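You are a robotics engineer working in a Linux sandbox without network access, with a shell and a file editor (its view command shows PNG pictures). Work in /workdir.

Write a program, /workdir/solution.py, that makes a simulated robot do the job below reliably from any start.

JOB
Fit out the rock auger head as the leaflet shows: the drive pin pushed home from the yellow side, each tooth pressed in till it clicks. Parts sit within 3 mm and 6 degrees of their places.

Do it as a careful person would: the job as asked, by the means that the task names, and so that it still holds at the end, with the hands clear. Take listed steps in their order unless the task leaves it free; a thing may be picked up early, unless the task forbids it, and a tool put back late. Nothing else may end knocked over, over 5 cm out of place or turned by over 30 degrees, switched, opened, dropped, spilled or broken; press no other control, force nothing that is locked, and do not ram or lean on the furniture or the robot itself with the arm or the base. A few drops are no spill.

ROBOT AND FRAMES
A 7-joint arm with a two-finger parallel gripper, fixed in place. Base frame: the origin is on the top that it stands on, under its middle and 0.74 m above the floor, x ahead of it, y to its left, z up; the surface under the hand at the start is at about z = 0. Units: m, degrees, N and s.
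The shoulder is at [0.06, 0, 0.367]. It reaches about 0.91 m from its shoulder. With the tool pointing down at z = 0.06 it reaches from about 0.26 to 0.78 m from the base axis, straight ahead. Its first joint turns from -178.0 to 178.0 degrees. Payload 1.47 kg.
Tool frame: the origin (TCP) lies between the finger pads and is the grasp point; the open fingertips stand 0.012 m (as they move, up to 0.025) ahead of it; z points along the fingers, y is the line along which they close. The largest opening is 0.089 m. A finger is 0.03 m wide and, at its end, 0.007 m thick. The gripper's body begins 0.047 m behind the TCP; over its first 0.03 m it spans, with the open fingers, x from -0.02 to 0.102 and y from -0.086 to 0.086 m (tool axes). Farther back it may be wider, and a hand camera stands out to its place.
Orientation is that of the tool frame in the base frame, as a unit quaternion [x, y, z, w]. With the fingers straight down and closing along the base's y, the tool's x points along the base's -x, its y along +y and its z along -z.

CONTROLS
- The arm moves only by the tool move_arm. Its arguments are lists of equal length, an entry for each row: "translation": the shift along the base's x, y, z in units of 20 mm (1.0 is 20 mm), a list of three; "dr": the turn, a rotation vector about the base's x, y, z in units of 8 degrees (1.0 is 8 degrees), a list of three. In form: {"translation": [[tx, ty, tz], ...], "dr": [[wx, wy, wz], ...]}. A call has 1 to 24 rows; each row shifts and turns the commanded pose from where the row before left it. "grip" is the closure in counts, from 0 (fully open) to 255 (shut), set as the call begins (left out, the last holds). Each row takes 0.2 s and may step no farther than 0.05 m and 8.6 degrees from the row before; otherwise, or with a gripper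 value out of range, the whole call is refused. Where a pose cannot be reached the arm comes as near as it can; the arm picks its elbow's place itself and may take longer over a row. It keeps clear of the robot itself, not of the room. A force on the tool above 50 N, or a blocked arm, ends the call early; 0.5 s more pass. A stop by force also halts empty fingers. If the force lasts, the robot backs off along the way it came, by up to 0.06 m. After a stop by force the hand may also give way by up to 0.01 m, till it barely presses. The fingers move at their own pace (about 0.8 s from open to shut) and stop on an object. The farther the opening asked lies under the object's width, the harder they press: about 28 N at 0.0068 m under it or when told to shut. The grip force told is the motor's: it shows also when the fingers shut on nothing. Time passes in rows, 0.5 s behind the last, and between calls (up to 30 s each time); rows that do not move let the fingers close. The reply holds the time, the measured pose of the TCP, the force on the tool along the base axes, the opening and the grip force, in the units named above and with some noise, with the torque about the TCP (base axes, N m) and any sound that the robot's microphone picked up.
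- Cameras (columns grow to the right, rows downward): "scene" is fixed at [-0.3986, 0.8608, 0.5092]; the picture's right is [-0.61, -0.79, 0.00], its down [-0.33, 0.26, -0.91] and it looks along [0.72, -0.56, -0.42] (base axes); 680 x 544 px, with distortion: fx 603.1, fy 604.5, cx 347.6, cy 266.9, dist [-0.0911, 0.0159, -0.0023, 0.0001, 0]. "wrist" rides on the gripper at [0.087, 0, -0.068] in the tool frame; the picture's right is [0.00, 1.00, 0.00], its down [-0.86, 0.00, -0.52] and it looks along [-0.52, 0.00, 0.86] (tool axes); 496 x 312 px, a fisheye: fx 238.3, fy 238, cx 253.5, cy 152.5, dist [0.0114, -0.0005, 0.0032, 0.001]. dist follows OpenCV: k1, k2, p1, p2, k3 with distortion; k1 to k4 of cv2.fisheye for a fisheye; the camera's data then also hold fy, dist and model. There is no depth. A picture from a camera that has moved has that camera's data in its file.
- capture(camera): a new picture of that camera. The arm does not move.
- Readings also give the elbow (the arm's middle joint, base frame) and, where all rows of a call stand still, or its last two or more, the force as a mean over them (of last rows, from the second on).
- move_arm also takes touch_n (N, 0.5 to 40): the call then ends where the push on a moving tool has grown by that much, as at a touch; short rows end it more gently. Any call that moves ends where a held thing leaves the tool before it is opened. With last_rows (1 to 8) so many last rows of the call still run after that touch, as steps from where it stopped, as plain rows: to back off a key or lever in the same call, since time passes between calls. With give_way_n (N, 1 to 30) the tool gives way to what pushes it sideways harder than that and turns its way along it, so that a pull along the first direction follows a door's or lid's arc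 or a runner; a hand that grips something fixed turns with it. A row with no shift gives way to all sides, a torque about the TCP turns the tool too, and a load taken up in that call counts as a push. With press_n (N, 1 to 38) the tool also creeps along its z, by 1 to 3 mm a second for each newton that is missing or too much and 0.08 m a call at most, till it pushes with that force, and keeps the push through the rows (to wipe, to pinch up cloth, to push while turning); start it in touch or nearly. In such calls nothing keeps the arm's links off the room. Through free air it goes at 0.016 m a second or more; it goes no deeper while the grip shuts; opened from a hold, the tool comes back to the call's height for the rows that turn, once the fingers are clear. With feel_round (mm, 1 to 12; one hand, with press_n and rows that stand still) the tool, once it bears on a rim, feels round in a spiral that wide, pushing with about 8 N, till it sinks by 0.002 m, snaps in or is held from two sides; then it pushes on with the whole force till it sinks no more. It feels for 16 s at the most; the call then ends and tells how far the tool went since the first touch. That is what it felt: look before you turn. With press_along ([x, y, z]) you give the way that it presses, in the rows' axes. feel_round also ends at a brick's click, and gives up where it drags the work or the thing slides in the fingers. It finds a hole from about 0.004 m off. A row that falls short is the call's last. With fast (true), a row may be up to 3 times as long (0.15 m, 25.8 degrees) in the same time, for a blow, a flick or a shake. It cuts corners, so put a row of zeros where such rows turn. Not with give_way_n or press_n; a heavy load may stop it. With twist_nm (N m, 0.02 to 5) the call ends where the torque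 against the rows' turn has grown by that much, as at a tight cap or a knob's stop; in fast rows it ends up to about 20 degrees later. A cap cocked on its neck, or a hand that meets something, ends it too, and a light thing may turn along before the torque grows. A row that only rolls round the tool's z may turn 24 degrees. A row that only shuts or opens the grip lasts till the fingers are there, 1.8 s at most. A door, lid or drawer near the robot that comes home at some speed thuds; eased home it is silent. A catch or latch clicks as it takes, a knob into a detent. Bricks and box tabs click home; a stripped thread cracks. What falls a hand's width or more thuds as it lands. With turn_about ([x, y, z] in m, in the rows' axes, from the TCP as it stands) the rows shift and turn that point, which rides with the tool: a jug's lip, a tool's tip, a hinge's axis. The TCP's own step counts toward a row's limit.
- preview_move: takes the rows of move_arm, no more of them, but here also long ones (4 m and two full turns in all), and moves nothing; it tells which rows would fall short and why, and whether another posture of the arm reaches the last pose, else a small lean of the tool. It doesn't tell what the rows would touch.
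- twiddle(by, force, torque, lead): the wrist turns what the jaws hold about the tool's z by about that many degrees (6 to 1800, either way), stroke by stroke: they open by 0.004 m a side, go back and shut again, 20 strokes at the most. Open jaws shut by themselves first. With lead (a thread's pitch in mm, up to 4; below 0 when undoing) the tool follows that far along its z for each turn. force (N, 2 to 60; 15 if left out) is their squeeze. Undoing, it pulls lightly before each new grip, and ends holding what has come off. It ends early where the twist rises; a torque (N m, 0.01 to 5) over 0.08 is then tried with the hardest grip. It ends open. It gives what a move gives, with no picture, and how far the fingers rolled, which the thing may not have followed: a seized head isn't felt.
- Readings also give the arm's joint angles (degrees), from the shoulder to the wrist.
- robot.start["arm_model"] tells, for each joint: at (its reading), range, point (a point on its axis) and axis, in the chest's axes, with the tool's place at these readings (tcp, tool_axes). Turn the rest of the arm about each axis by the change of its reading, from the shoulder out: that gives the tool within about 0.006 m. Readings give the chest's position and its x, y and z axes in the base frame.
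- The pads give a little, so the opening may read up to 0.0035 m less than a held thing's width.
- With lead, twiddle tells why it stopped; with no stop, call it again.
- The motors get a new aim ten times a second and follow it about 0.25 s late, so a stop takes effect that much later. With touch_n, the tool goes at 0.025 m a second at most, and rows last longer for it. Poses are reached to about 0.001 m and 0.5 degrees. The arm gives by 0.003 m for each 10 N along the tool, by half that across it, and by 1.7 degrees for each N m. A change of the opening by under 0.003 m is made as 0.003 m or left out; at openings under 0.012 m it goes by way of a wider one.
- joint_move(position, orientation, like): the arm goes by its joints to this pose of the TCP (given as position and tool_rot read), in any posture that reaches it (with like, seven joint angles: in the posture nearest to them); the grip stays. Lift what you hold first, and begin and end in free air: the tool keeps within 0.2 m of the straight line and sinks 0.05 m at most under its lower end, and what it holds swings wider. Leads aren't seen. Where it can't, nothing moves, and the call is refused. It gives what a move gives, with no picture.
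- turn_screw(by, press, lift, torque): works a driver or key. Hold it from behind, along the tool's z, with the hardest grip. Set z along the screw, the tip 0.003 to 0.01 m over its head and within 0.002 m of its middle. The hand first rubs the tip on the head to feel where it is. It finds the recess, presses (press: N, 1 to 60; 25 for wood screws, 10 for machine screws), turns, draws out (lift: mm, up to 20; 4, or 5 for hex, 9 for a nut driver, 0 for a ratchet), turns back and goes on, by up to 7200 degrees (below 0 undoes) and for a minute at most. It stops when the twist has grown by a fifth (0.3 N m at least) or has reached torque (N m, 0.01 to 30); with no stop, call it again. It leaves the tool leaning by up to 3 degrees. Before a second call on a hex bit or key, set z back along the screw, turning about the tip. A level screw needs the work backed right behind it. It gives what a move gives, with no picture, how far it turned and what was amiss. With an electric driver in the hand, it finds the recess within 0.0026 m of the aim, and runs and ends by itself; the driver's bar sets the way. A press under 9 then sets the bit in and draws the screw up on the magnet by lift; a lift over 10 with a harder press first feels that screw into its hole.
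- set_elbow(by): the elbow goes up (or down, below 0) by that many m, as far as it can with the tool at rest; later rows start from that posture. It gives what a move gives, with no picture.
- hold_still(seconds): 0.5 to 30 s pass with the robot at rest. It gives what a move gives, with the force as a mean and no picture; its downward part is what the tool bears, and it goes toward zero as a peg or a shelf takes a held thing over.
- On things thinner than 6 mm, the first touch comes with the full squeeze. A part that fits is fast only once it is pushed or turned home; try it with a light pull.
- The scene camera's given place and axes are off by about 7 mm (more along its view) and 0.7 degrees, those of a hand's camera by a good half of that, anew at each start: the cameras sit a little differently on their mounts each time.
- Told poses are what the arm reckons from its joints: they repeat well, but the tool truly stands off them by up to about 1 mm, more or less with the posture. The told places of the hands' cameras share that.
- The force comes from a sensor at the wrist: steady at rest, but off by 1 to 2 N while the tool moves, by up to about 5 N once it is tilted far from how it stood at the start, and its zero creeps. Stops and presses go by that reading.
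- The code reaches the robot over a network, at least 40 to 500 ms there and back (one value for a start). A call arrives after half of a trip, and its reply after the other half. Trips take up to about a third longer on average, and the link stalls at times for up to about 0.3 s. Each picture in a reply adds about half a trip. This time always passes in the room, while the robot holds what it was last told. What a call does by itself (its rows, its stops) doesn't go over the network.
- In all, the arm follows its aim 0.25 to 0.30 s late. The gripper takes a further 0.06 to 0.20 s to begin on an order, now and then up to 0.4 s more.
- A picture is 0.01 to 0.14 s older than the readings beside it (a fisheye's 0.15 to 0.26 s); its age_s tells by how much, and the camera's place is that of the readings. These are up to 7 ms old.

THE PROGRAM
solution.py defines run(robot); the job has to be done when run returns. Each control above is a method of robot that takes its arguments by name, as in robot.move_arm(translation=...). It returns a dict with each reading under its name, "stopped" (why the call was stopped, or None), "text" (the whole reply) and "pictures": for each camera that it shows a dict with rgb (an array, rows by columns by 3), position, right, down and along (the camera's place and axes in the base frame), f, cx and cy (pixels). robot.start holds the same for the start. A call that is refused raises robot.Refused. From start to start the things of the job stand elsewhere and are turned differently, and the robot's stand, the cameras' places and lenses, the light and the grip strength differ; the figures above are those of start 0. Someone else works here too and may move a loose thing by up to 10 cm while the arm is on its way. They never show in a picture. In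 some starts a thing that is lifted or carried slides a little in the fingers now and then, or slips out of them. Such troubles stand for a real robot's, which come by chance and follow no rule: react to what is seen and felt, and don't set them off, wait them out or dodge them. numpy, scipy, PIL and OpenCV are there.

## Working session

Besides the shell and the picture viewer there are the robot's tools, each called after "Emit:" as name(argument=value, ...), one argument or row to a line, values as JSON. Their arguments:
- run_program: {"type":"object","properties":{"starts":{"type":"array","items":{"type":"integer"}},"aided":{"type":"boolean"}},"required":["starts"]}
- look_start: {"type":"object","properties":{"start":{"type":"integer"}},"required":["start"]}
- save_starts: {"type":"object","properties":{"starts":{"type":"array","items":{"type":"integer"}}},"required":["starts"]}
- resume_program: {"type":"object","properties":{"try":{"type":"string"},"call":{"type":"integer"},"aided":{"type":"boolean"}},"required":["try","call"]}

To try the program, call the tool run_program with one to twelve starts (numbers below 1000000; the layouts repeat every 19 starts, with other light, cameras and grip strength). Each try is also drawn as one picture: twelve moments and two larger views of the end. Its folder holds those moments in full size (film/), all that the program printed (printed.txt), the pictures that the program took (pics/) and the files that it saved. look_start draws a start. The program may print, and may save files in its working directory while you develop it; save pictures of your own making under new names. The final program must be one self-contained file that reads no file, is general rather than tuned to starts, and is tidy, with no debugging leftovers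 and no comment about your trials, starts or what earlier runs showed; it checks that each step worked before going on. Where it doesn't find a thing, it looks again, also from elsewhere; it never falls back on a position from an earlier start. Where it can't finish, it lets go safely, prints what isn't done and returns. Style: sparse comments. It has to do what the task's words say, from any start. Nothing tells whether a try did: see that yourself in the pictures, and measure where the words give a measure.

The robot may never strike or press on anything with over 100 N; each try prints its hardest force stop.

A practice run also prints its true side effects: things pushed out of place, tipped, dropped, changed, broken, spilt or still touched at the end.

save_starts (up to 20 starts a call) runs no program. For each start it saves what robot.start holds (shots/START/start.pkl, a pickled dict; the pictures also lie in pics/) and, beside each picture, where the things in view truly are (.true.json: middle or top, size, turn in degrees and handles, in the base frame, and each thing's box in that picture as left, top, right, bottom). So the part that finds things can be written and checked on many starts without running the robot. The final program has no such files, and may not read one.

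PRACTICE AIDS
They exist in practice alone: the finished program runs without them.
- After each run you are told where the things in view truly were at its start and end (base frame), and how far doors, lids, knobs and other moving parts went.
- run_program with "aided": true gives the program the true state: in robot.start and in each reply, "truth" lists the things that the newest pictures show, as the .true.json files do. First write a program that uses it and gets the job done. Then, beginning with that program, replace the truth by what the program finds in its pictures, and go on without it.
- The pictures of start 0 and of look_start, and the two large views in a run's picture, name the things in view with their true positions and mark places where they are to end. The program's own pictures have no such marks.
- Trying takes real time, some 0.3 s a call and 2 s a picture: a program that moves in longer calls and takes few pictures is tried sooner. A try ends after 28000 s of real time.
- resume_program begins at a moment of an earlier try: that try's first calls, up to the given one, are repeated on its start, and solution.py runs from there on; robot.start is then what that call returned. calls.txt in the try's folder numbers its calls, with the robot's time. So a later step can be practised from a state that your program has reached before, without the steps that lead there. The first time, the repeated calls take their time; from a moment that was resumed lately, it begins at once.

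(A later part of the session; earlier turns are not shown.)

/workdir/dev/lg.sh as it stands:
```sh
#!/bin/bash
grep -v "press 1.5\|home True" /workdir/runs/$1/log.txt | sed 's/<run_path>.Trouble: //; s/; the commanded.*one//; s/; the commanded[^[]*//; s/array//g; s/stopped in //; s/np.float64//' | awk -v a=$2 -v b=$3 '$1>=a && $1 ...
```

Emit:
run_program(
  starts=[4018,4019,4020,4021,4022,4023,4024,4025,4026,4027],
)

```text
start 4018: the program ran to its end; ended at 779 s after 401 calls; force stops 0; side effects: none; picture: runs/029_start4018/film.png
truly, at the start (base frame, m): wear sleeve middle [0.382, 0.602, 0.019], turned -146.0 degrees; wear sleeve middle [0.324, 0.498, 0.019], turned -158.0 degrees; wear sleeve middle [0.244, 0.675, 0.019], turned -31.0 degrees; wear sleeve middle [0.451, 0.483, 0.019], turned 158.0 degrees; wear collar middle [0.21, 0.455, 0.005], turned 164.0 degrees; pilot point middle [0.159, 0.542, 0.043], turned -94.0 degrees; drive pin middle [0.23, 0.263, 0.007], turned -121.0 degrees; bullet tooth middle [0.218, 0.02, 0.014], turned -124.0 degrees; bullet tooth middle [0.218, 0.359, 0.014], turned 55.0 degrees; bullet tooth middle [0.473, 0.124, 0.014], turned 170.0 degrees
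truly, at the end (base frame, m): wear sleeve middle [0.383, 0.434, 0.111], turned -167.0 degrees; wear sleeve middle [0.332, 0.404, 0.111], turned -41.0 degrees; wear sleeve middle [0.337, 0.266, 0.111], turned -75.0 degrees; wear sleeve middle [0.388, 0.296, 0.111], turned 112.0 degrees; wear collar middle [0.361, 0.351, 0.097], turned 135.0 degrees; pilot point middle [0.36, 0.35, 0.145], turned -90.0 degrees; drive pin middle [0.352, 0.349, 0.122], turned -90.0 degrees; bullet tooth middle [0.322, 0.401, 0.138], turned -19.0 degrees; bullet tooth middle [0.347, 0.263, 0.138], turned 121.0 degrees; bullet tooth middle [0.373, 0.437, 0.138], turned -9.0 degrees; bullet tooth middle [0.398, 0.299, 0.138], turned -156.0 degrees; leaflet middle [0.65, 0.346, 0.133], turned -94.0 degrees
Setback: a move was cut short: stopped in row 9: the held thing left the tool; the commanded pose is now the measured one
The auger head is fitted out.

start 4019: the program ran to its end; ended at 699 s after 394 calls; force stops 0; side effects: none; picture: runs/029_start4019/film.png
truly, at the start (base frame, m): wear sleeve middle [0.381, 0.125, 0.019], turned 61.0 degrees; wear sleeve middle [0.194, -0.039, 0.019], turned -103.0 degrees; wear sleeve middle [0.226, -0.224, 0.019], turned -143.0 degrees; wear sleeve middle [0.357, -0.292, 0.019], turned -157.0 degrees; wear collar middle [0.338, 0.057, 0.005], turned -64.0 degrees; pilot point middle [0.244, -0.094, 0.043], turned -55.0 degrees; drive pin middle [0.32, -0.389, 0.007], turned -27.0 degrees; bullet tooth middle [0.47, -0.3, 0.014], turned -172.0 degrees; bullet tooth middle [0.726, -0.405, 0.014], turned 139.0 degrees; bullet tooth middle [0.275, -0.305, 0.014], turned 108.0 degrees; bullet tooth middle [0.563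, -0.183, 0.014], turned 162.0 degrees
truly, at the end (base frame, m): wear sleeve middle [0.439, -0.245, 0.111], turned -147.0 degrees; wear sleeve middle [0.454, -0.188, 0.111], turned 159.0 degrees; wear sleeve middle [0.338, -0.152, 0.111], turned -50.0 degrees; wear sleeve middle [0.353, -0.095, 0.111], turned -46.0 degrees; wear collar middle [0.396, -0.169, 0.097], turned 131.0 degrees; pilot point middle [0.396, -0.169, 0.145], turned 135.0 degrees; drive pin middle [0.39, -0.175, 0.122], turned -45.0 degrees; bullet tooth middle [0.343, -0.099, 0.138], turned -39.0 degrees; bullet tooth middle [0.333, -0.161, 0.138], turned 75.0 degrees; bullet tooth middle [0.449, -0.241, 0.138], turned -155.0 degrees; bullet tooth middle [0.459, -0.179, 0.138], turned -40.0 degrees; leaflet middle [0.631, -0.012, 0.133], turned -44.0 degrees
The auger head is fitted out.

start 4020: the program ran to its end; ended at 1099 s after 517 calls; force stops 0; side effects: none; picture: runs/029_start4020/film.png
truly, at the start (base frame, m): wear sleeve middle [0.411, -0.37, 0.019], turned 124.0 degrees; wear sleeve middle [0.387, -0.287, 0.019], turned 25.0 degrees; wear sleeve middle [0.273, -0.358, 0.019], turned -174.0 degrees; wear sleeve middle [0.503, -0.287, 0.019], turned 77.0 degrees; wear collar middle [0.358, -0.015, 0.005], turned 49.0 degrees; pilot point middle [0.378, -0.129, 0.043], turned -100.0 degrees; drive pin middle [0.613, -0.217, 0.007], turned 19.0 degrees; bullet tooth middle [0.822, -0.233, 0.013], turned -152.0 degrees; bullet tooth middle [0.673, -0.044, 0.014], turned -139.0 degrees; bullet tooth middle [0.648, -0.37, 0.014], turned 102.0 degrees; bullet tooth middle [0.716, -0.319, 0.014], turned -177.0 degrees; leaflet middle [0.491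, 0.153, 0.133], turned 1.0 degrees
truly, at the end (base frame, m): wear sleeve middle [0.416, -0.117, 0.111], turned 71.0 degrees; wear sleeve middle [0.584, -0.162, 0.111], turned -64.0 degrees; wear sleeve middle [0.446, -0.168, 0.111], turned -68.0 degrees; wear sleeve middle [0.554, -0.111, 0.111], turned -123.0 degrees; wear collar middle [0.499, -0.14, 0.097], turned 118.0 degrees; pilot point middle [0.5, -0.139, 0.145], turned 0.0 degrees; drive pin middle [0.5, -0.148, 0.122], turned 0.0 degrees; bullet tooth middle [0.588, -0.153, 0.138], turned -125.0 degrees; bullet tooth middle [0.551, -0.102, 0.138], turned -36.0 degrees; bullet tooth middle [0.449, -0.178, 0.138], turned 142.0 degrees; bullet tooth middle [0.413, -0.127, 0.138], turned 47.0 degrees; leaflet middle [0.49, 0.16, 0.133], turned 2.0 degrees
Setback: a move was cut short: stopped in row 6: the held thing left the tool; the commanded pose is now the measured one
Setback: the wear collar was missed
Setback: a move was cut short: stopped in row 10: the held thing left the tool; the commanded pose is now the measured one
Setback: a move was cut short: stopped in row 15: the held thing left the tool; the commanded pose is now the measured one
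Setback: a move was cut short: stopped in row 16: the held thing left the tool; the commanded pose is now the measured one
The auger head is fitted out.

start 4021: the program ran to its end; ended at 761 s after 442 calls; force stops 0; side effects: none; picture: runs/029_start4021/film.png
truly, at the start (base frame, m): wear sleeve middle [0.509, -0.245, 0.019], turned 140.0 degrees; wear sleeve middle [0.618, 0.072, 0.019], turned -44.0 degrees; wear sleeve middle [0.64, -0.256, 0.019], turned -67.0 degrees; wear sleeve middle [0.778, -0.015, 0.019], turned -144.0 degrees; wear collar middle [0.645, -0.14, 0.005], turned 137.0 degrees; pilot point middle [0.302, -0.175, 0.043], turned 51.0 degrees; drive pin middle [0.459, 0.097, 0.007], turned 155.0 degrees; bullet tooth middle [0.258, 0.191, 0.014], turned -31.0 degrees; bullet tooth middle [0.557, 0.029, 0.014], turned 28.0 degrees; bullet tooth middle [0.369, 0.03, 0.013], turned -57.0 degrees; bullet tooth middle [0.381, 0.177, 0.014], turned 129.0 degrees
truly, at the end (base frame, m): wear sleeve middle [0.41, -0.038, 0.111], turned -179.0 degrees; wear sleeve middle [0.511, -0.131, 0.111], turned -32.0 degrees; wear sleeve middle [0.496, -0.188, 0.111], turned 103.0 degrees; wear sleeve middle [0.394, -0.095, 0.111], turned 58.0 degrees; wear collar middle [0.453, -0.113, 0.097], turned -118.0 degrees; pilot point middle [0.452, -0.114, 0.145], turned -45.0 degrees; drive pin middle [0.458, -0.108, 0.122], turned -45.0 degrees; bullet tooth middle [0.505, -0.184, 0.138], turned -174.0 degrees; bullet tooth middle [0.4, -0.042, 0.138], turned 55.0 degrees; bullet tooth middle [0.39, -0.104, 0.138], turned 49.0 degrees; bullet tooth middle [0.515, -0.122, 0.138], turned -77.0 degrees; leaflet middle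 [0.27, -0.344, 0.133], turned 137.0 degrees
Setback: a move was cut short: stopped in row 6: the held thing left the tool; the commanded pose is now the measured one
Setback: a move was cut short: stopped in row 5: the held thing left the tool; the commanded pose is now the measured one
Setback: the tooth sits askew in the fingers
Setback: the tooth sits askew in the fingers
The auger head is fitted out.

start 4022: the program ran to its end; ended at 1050 s after 485 calls; force stops 0; side effects: none; picture: runs/029_start4022/film.png
truly, at the start (base frame, m): wear sleeve middle [0.044, 0.327, 0.019], turned 19.0 degrees; wear sleeve middle [0.211, 0.329, 0.019], turned 144.0 degrees; wear sleeve middle [0.207, 0.416, 0.019], turned 35.0 degrees; wear sleeve middle [0.101, 0.374, 0.019], turned 86.0 degrees; wear collar middle [0.353, 0.193, 0.005], turned -169.0 degrees; pilot point middle [0.279, 0.759, 0.043], turned -41.0 degrees; drive pin middle [0.447, 0.498, 0.007], turned 54.0 degrees; bullet tooth middle [0.332, 0.425, 0.014], turned 145.0 degrees; bullet tooth middle [0.362, 0.632, 0.014], turned -127.0 degrees; bullet tooth middle [0.519, 0.479, 0.014], turned -135.0 degrees; bullet tooth middle [0.575, 0.584, 0.014], turned 105.0 degrees
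truly, at the end (base frame, m): wear sleeve middle [0.315, 0.58, 0.111], turned -112.0 degrees; wear sleeve middle [0.222, 0.479, 0.111], turned 53.0 degrees; wear sleeve middle [0.258, 0.595, 0.111], turned 110.0 degrees; wear sleeve middle [0.165, 0.494, 0.111], turned -171.0 degrees; wear collar middle [0.241, 0.538, 0.097], turned 18.0 degrees; pilot point middle [0.24, 0.538, 0.145], turned -135.0 degrees; drive pin middle [0.246, 0.532, 0.122], turned 44.0 degrees; bullet tooth middle [0.232, 0.475, 0.138], turned -129.0 degrees; bullet tooth middle [0.249, 0.6, 0.138], turned -56.0 degrees; bullet tooth middle [0.312, 0.59, 0.138], turned -25.0 degrees; bullet tooth middle [0.169, 0.485, 0.138], turned 126.0 degrees; leaflet middle [0.04, 0.644, 0.133], turned 42.0 degrees
Setback: a move was cut short: stopped in row 21: the held thing left the tool; the commanded pose is now the measured one
Setback: a move was cut short: stopped in row 11: the held thing left the tool; the commanded pose is now the measured one
The auger head is fitted out.

start 4023: the program ran to its end; ended at 668 s after 371 calls; force stops 0; side effects: none; picture: runs/029_start4023/film.png
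truly, at the start (base frame, m): wear sleeve middle [0.147, 0.725, 0.019], turned -74.0 degrees; wear sleeve middle [0.238, 0.331, 0.019], turned 127.0 degrees; wear sleeve middle [0.151, 0.447, 0.019], turned -118.0 degrees; wear sleeve middle [0.343, 0.709, 0.019], turned 124.0 degrees; wear collar middle [0.246, 0.628, 0.005], turned -27.0 degrees; pilot point middle [0.439, 0.314, 0.043], turned -32.0 degrees; drive pin middle [0.145, 0.316, 0.007], turned -52.0 degrees; bullet tooth middle [0.054, 0.432, 0.014], turned -55.0 degrees; bullet tooth middle [0.457, 0.211, 0.014], turned -154.0 degrees; bullet tooth middle [0.359, 0.307, 0.014], turned -70.0 degrees; bullet tooth middle [0.355, 0.068, 0.014], turned 111.0 degrees
truly, at the end (base frame, m): wear sleeve middle [0.287, 0.367, 0.111], turned -126.0 degrees; wear sleeve middle [0.282, 0.504, 0.111], turned -98.0 degrees; wear sleeve middle [0.333, 0.534, 0.111], turned 67.0 degrees; wear sleeve middle [0.338, 0.396, 0.111], turned 53.0 degrees; wear collar middle [0.31, 0.451, 0.097], turned -37.0 degrees; pilot point middle [0.31, 0.45, 0.145], turned 90.0 degrees; drive pin middle [0.302, 0.45, 0.122], turned -89.0 degrees; bullet tooth middle [0.272, 0.501, 0.138], turned 60.0 degrees; bullet tooth middle [0.297, 0.363, 0.138], turned 176.0 degrees; bullet tooth middle [0.348, 0.399, 0.138], turned -127.0 degrees; bullet tooth middle [0.323, 0.537, 0.138], turned -46.0 degrees; leaflet middle [0.604, 0.407, 0.133], turned -90.0 degrees
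The auger head is fitted out.

start 4024: the program ran to its end; ended at 695 s after 347 calls; force stops 0; side effects: none; picture: runs/029_start4024/film.png
truly, at the start (base frame, m): wear sleeve middle [0.551, 0.445, 0.019], turned 42.0 degrees; wear sleeve middle [0.429, 0.401, 0.019], turned 140.0 degrees; wear sleeve middle [0.665, 0.137, 0.019], turned 72.0 degrees; wear sleeve middle [0.529, 0.335, 0.019], turned 128.0 degrees; wear collar middle [0.679, 0.319, 0.005], turned 116.0 degrees; pilot point middle [0.286, 0.104, 0.043], turned 81.0 degrees; drive pin middle [0.355, 0.198, 0.007], turned -155.0 degrees; bullet tooth middle [0.487, -0.097, 0.014], turned -71.0 degrees; bullet tooth middle [0.469, 0.028, 0.014], turned -21.0 degrees; bullet tooth middle [0.347, 0.311, 0.014], turned 44.0 degrees; bullet tooth middle [0.454, 0.282, 0.014], turned 26.0 degrees; leaflet middle [0.773, 0.031, 0.133], turned -135.0 degrees
truly, at the end (base frame, m): wear sleeve middle [0.462, 0.127, 0.111], turned -45.0 degrees; wear sleeve middle [0.519, 0.112, 0.111], turned 64.0 degrees; wear sleeve middle [0.555, 0.228, 0.111], turned -156.0 degrees; wear sleeve middle [0.612, 0.213, 0.111], turned -115.0 degrees; wear collar middle [0.538, 0.17, 0.097], turned -9.0 degrees; pilot point middle [0.538, 0.169, 0.145], turned 45.0 degrees; drive pin middle [0.531, 0.175, 0.122], turned -134.0 degrees; bullet tooth middle [0.466, 0.117, 0.138], turned 71.0 degrees; bullet tooth middle [0.529, 0.107, 0.138], turned 110.0 degrees; bullet tooth middle [0.546, 0.233, 0.138], turned -18.0 degrees; bullet tooth middle [0.608, 0.223, 0.138], turned -53.0 degrees; leaflet middle [0.773, 0.031, 0.133], turned -135.0 degrees
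The auger head is fitted out.

start 4025: the program ran to its end; ended at 625 s after 360 calls; force stops 1, the hardest at 54 N; side effects: none; picture: runs/029_start4025/film.png
truly, at the start (base frame, m): wear sleeve middle [0.785, 0.15, 0.019], turned 15.0 degrees; wear sleeve middle [0.305, 0.143, 0.019], turned 178.0 degrees; wear sleeve middle [0.724, 0.171, 0.019], turned 59.0 degrees; wear sleeve middle [0.624, 0.246, 0.019], turned -148.0 degrees; wear collar middle [0.683, 0.346, 0.005], turned 107.0 degrees; pilot point middle [0.405, 0.376, 0.043], turned -158.0 degrees; drive pin middle [0.328, 0.362, 0.007], turned 177.0 degrees; bullet tooth middle [0.323, 0.263, 0.014], turned 155.0 degrees; bullet tooth middle [0.283, 0.263, 0.013], turned 7.0 degrees; bullet tooth middle [0.146, 0.352, 0.014], turned 23.0 degrees; bullet tooth middle [0.297, 0.092, 0.014], turned 50.0 degrees
truly, at the end (base frame, m): wear sleeve middle [0.396, 0.162, 0.111], turned -99.0 degrees; wear sleeve middle [0.367, 0.213, 0.111], turned 76.0 degrees; wear sleeve middle [0.504, 0.218, 0.111], turned 114.0 degrees; wear sleeve middle [0.534, 0.167, 0.111], turned 92.0 degrees; wear collar middle [0.45, 0.19, 0.097], turned 107.0 degrees; pilot point middle [0.45, 0.189, 0.145], turned 180.0 degrees; drive pin middle [0.45, 0.198, 0.122], turned 180.0 degrees; bullet tooth middle [0.363, 0.203, 0.138], turned 51.0 degrees; bullet tooth middle [0.501, 0.228, 0.138], turned -36.0 degrees; bullet tooth middle [0.538, 0.177, 0.138], turned -80.0 degrees; bullet tooth middle [0.399, 0.152, 0.138], turned 142.0 degrees; leaflet middle [0.436, -0.077, 0.133], turned 169.0 degrees
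The auger head is fitted out.

start 4026: the program ran to its end; ended at 796 s after 436 calls; force stops 0; side effects: none; picture: runs/029_start4026/film.png
truly, at the start (base frame, m): wear sleeve middle [0.131, 0.403, 0.019], turned 153.0 degrees; wear sleeve middle [0.442, 0.111, 0.019], turned 64.0 degrees; wear sleeve middle [0.172, 0.13, 0.019], turned -169.0 degrees; wear sleeve middle [0.282, 0.067, 0.019], turned -25.0 degrees; wear collar middle [0.248, 0.393, 0.005], turned -117.0 degrees; pilot point middle [0.627, 0.169, 0.043], turned 110.0 degrees; drive pin middle [0.571, 0.142, 0.007], turned -8.0 degrees; bullet tooth middle [0.817, 0.278, 0.014], turned -137.0 degrees; bullet tooth middle [0.728, 0.18, 0.014], turned 110.0 degrees; bullet tooth middle [0.519, 0.146, 0.014], turned -10.0 degrees; bullet tooth middle [0.585, 0.382, 0.014], turned 79.0 degrees
truly, at the end (base frame, m): wear sleeve middle [0.533, 0.288, 0.111], turned -33.0 degrees; wear sleeve middle [0.396, 0.282, 0.111], turned 4.0 degrees; wear sleeve middle [0.366, 0.333, 0.111], turned -51.0 degrees; wear sleeve middle [0.504, 0.339, 0.111], turned -179.0 degrees; wear collar middle [0.45, 0.311, 0.097], turned -88.0 degrees; pilot point middle [0.45, 0.311, 0.145], turned 0.0 degrees; drive pin middle [0.449, 0.302, 0.122], turned -1.0 degrees; bullet tooth middle [0.399, 0.272, 0.138], turned 141.0 degrees; bullet tooth middle [0.362, 0.323, 0.138], turned 106.0 degrees; bullet tooth middle [0.537, 0.297, 0.138], turned -124.0 degrees; bullet tooth middle [0.501, 0.348, 0.138], turned -85.0 degrees; leaflet middle [0.539, 0.554, 0.133], turned 8.0 degrees
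Setback: a move was cut short: stopped in row 4: the held thing left the tool; the commanded pose is now the measured one
Setback: a move was cut short: stopped in row 5: the held thing left the tool; the commanded pose is now the measured one
Setback: a move was cut short: stopped in row 7: the held thing left the tool; the commanded pose is now the measured one
The auger head is fitted out.

start 4027: the program ran to its end; ended at 630 s after 351 calls; force stops 0; side effects: none; picture: runs/029_start4027/film.png
truly, at the start (base frame, m): wear sleeve middle [0.363, 0.732, 0.019], turned -68.0 degrees; wear sleeve middle [0.159, 0.656, 0.019], turned 106.0 degrees; wear sleeve middle [0.223, 0.686, 0.019], turned 100.0 degrees; wear sleeve middle [0.368, 0.644, 0.019], turned -80.0 degrees; wear collar middle [0.074, 0.756, 0.005], turned -168.0 degrees; pilot point middle [0.409, 0.407, 0.043], turned -6.0 degrees; drive pin middle [0.124, 0.421, 0.007], turned -111.0 degrees; bullet tooth middle [0.122, 0.508, 0.014], turned -111.0 degrees; bullet tooth middle [0.328, 0.102, 0.014], turned -59.0 degrees; bullet tooth middle [0.023, 0.436, 0.014], turned -129.0 degrees; bullet tooth middle [0.451, 0.313, 0.014], turned 36.0 degrees
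truly, at the end (base frame, m): wear sleeve middle [0.338, 0.446, 0.111], turned -111.0 degrees; wear sleeve middle [0.333, 0.584, 0.111], turned -116.0 degrees; wear sleeve middle [0.287, 0.416, 0.111], turned -103.0 degrees; wear sleeve middle [0.282, 0.554, 0.111], turned -111.0 degrees; wear collar middle [0.31, 0.5, 0.097], turned -148.0 degrees; pilot point middle [0.31, 0.5, 0.145], turned 90.0 degrees; drive pin middle [0.302, 0.5, 0.122], turned -89.0 degrees; bullet tooth middle [0.272, 0.551, 0.138], turned 76.0 degrees; bullet tooth middle [0.323, 0.587, 0.138], turned 1.0 degrees; bullet tooth middle [0.297, 0.413, 0.138], turned 111.0 degrees; bullet tooth middle [0.348, 0.449, 0.138], turned -62.0 degrees; leaflet middle [0.6, 0.561, 0.133], turned -88.0 degrees
The auger head is fitted out.
```

```bash
cd /workdir; md5sum solution.py runs/028_start4009/solution.py runs/029_start4027/solution.py; grep -c "truth\|pickle\|open(" solution.py; cat runs/028_*/printed.txt runs/029_*/printed.txt | sed 's/stopped in row [0-9]*: //; s/; the commanded.*//' | sort | uniq -c; ls -d runs/028_* runs/029_* | wc -l; grep -i "stop\|force" runs/029_start4025/calls.txt | head
```

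```text
4fd4d0af9ab9900da351a014eb781275  solution.py
4fd4d0af9ab9900da351a014eb781275  runs/028_start4009/solution.py
4fd4d0af9ab9900da351a014eb781275  runs/029_start4027/solution.py
0
     24 Setback: a move was cut short: the held thing left the tool
      1 Setback: the drive pin was missed
      2 Setback: the tooth sits askew in the fingers
      1 Setback: the wear collar has slid in the fingers
      1 Setback: the wear collar sits askew in the fingers
      1 Setback: the wear collar was missed
      1 Setback: the wear sleeve was missed
     19 The auger head is fitted out.
19
```

View /workdir/runs/029_start4020/film.png

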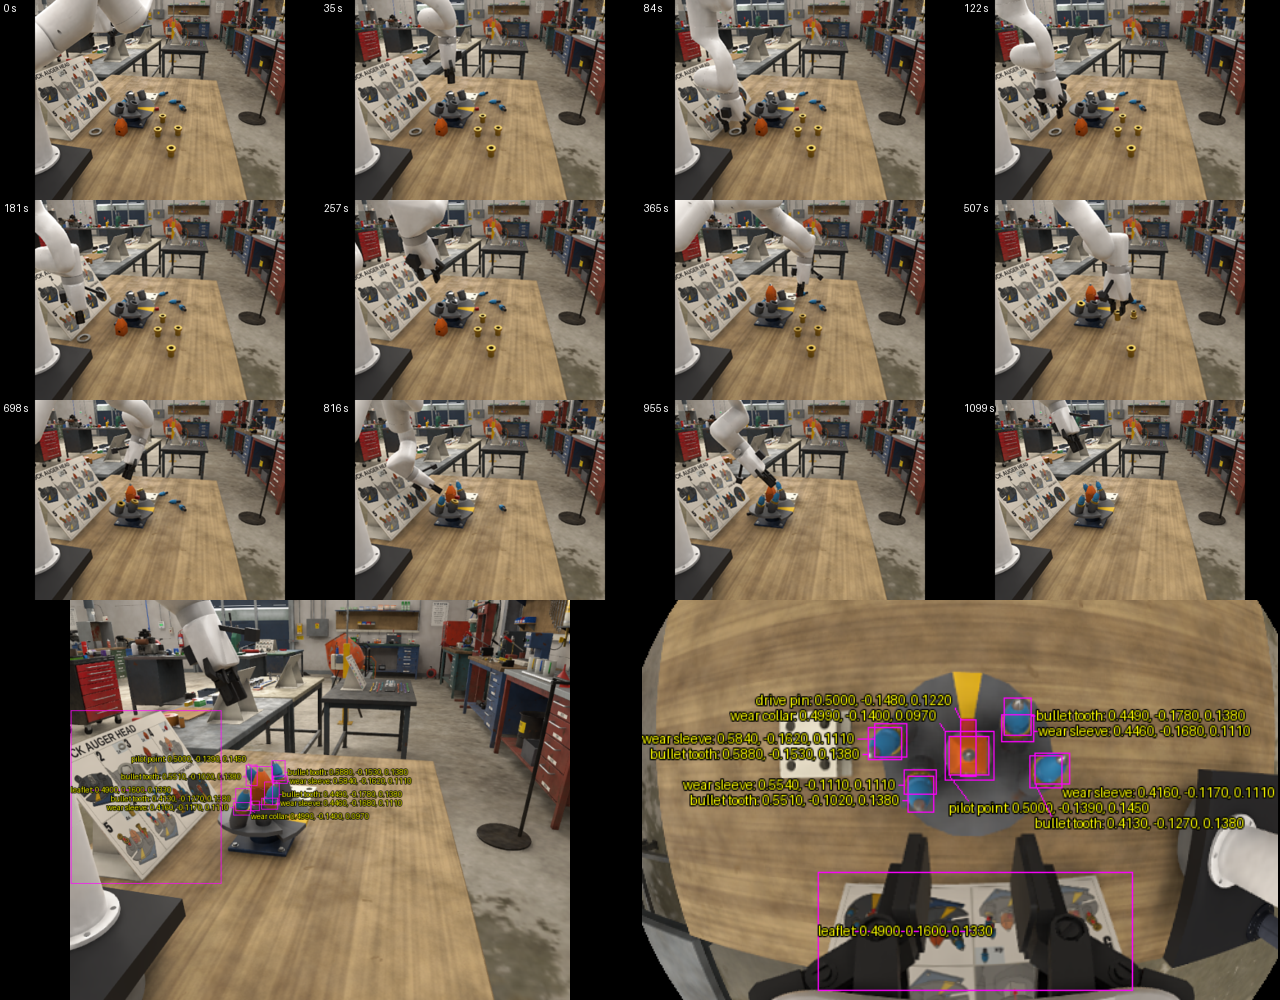

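View /workdir/runs/029_start4025/film.png

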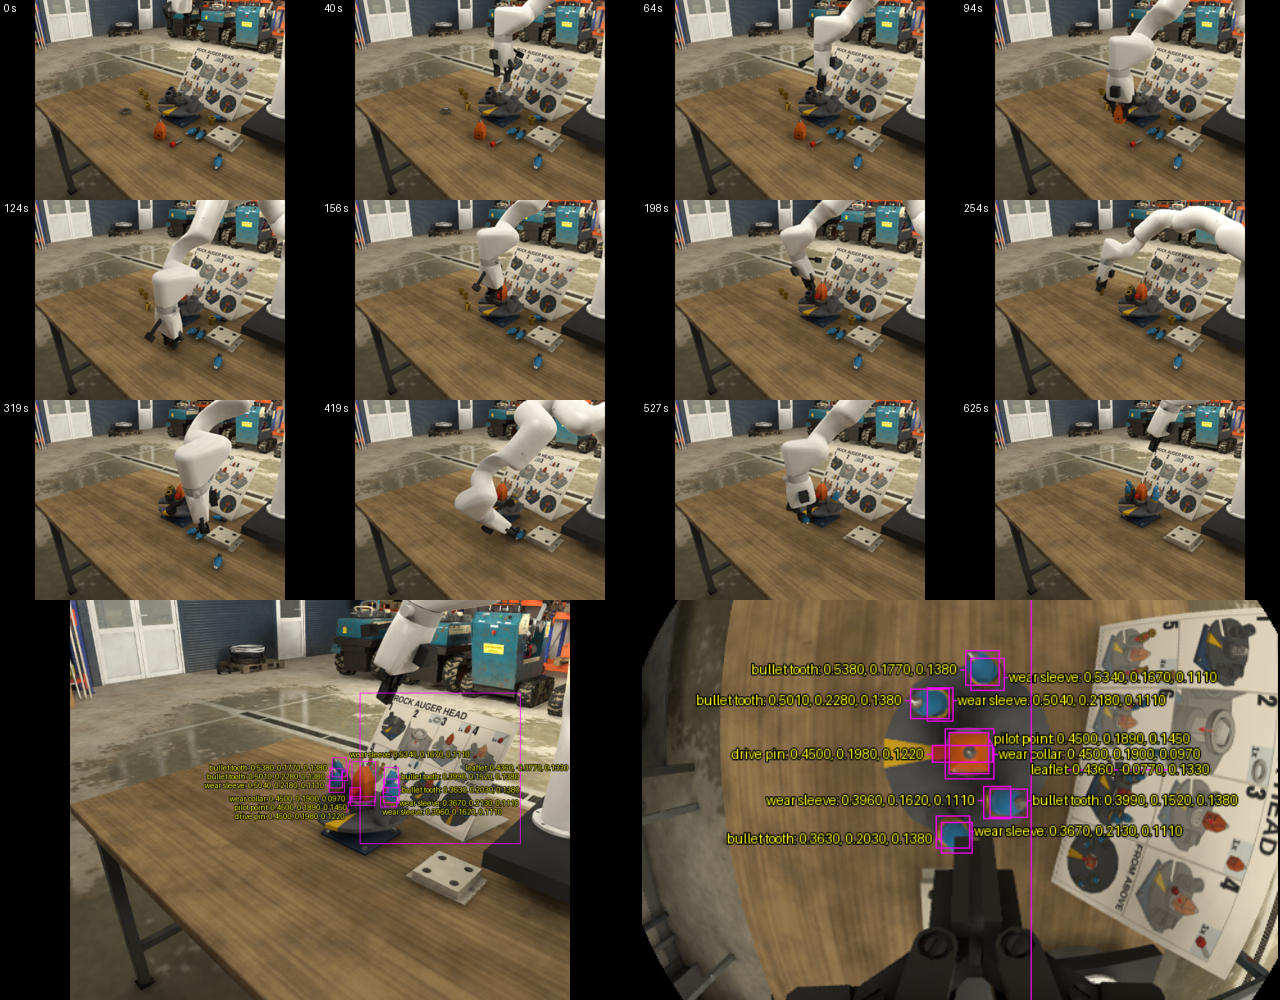

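```bash
cd /workdir && md5sum solution.py && python3 -m py_compile solution.py && echo compiles && wc -l solution.py && grep -nE "open\(|pickle|np\.load|imread|imwrite|truth" solution.py | head
```

```text
4fd4d0af9ab9900da351a014eb781275  solution.py
compiles
1993 solution.py
```

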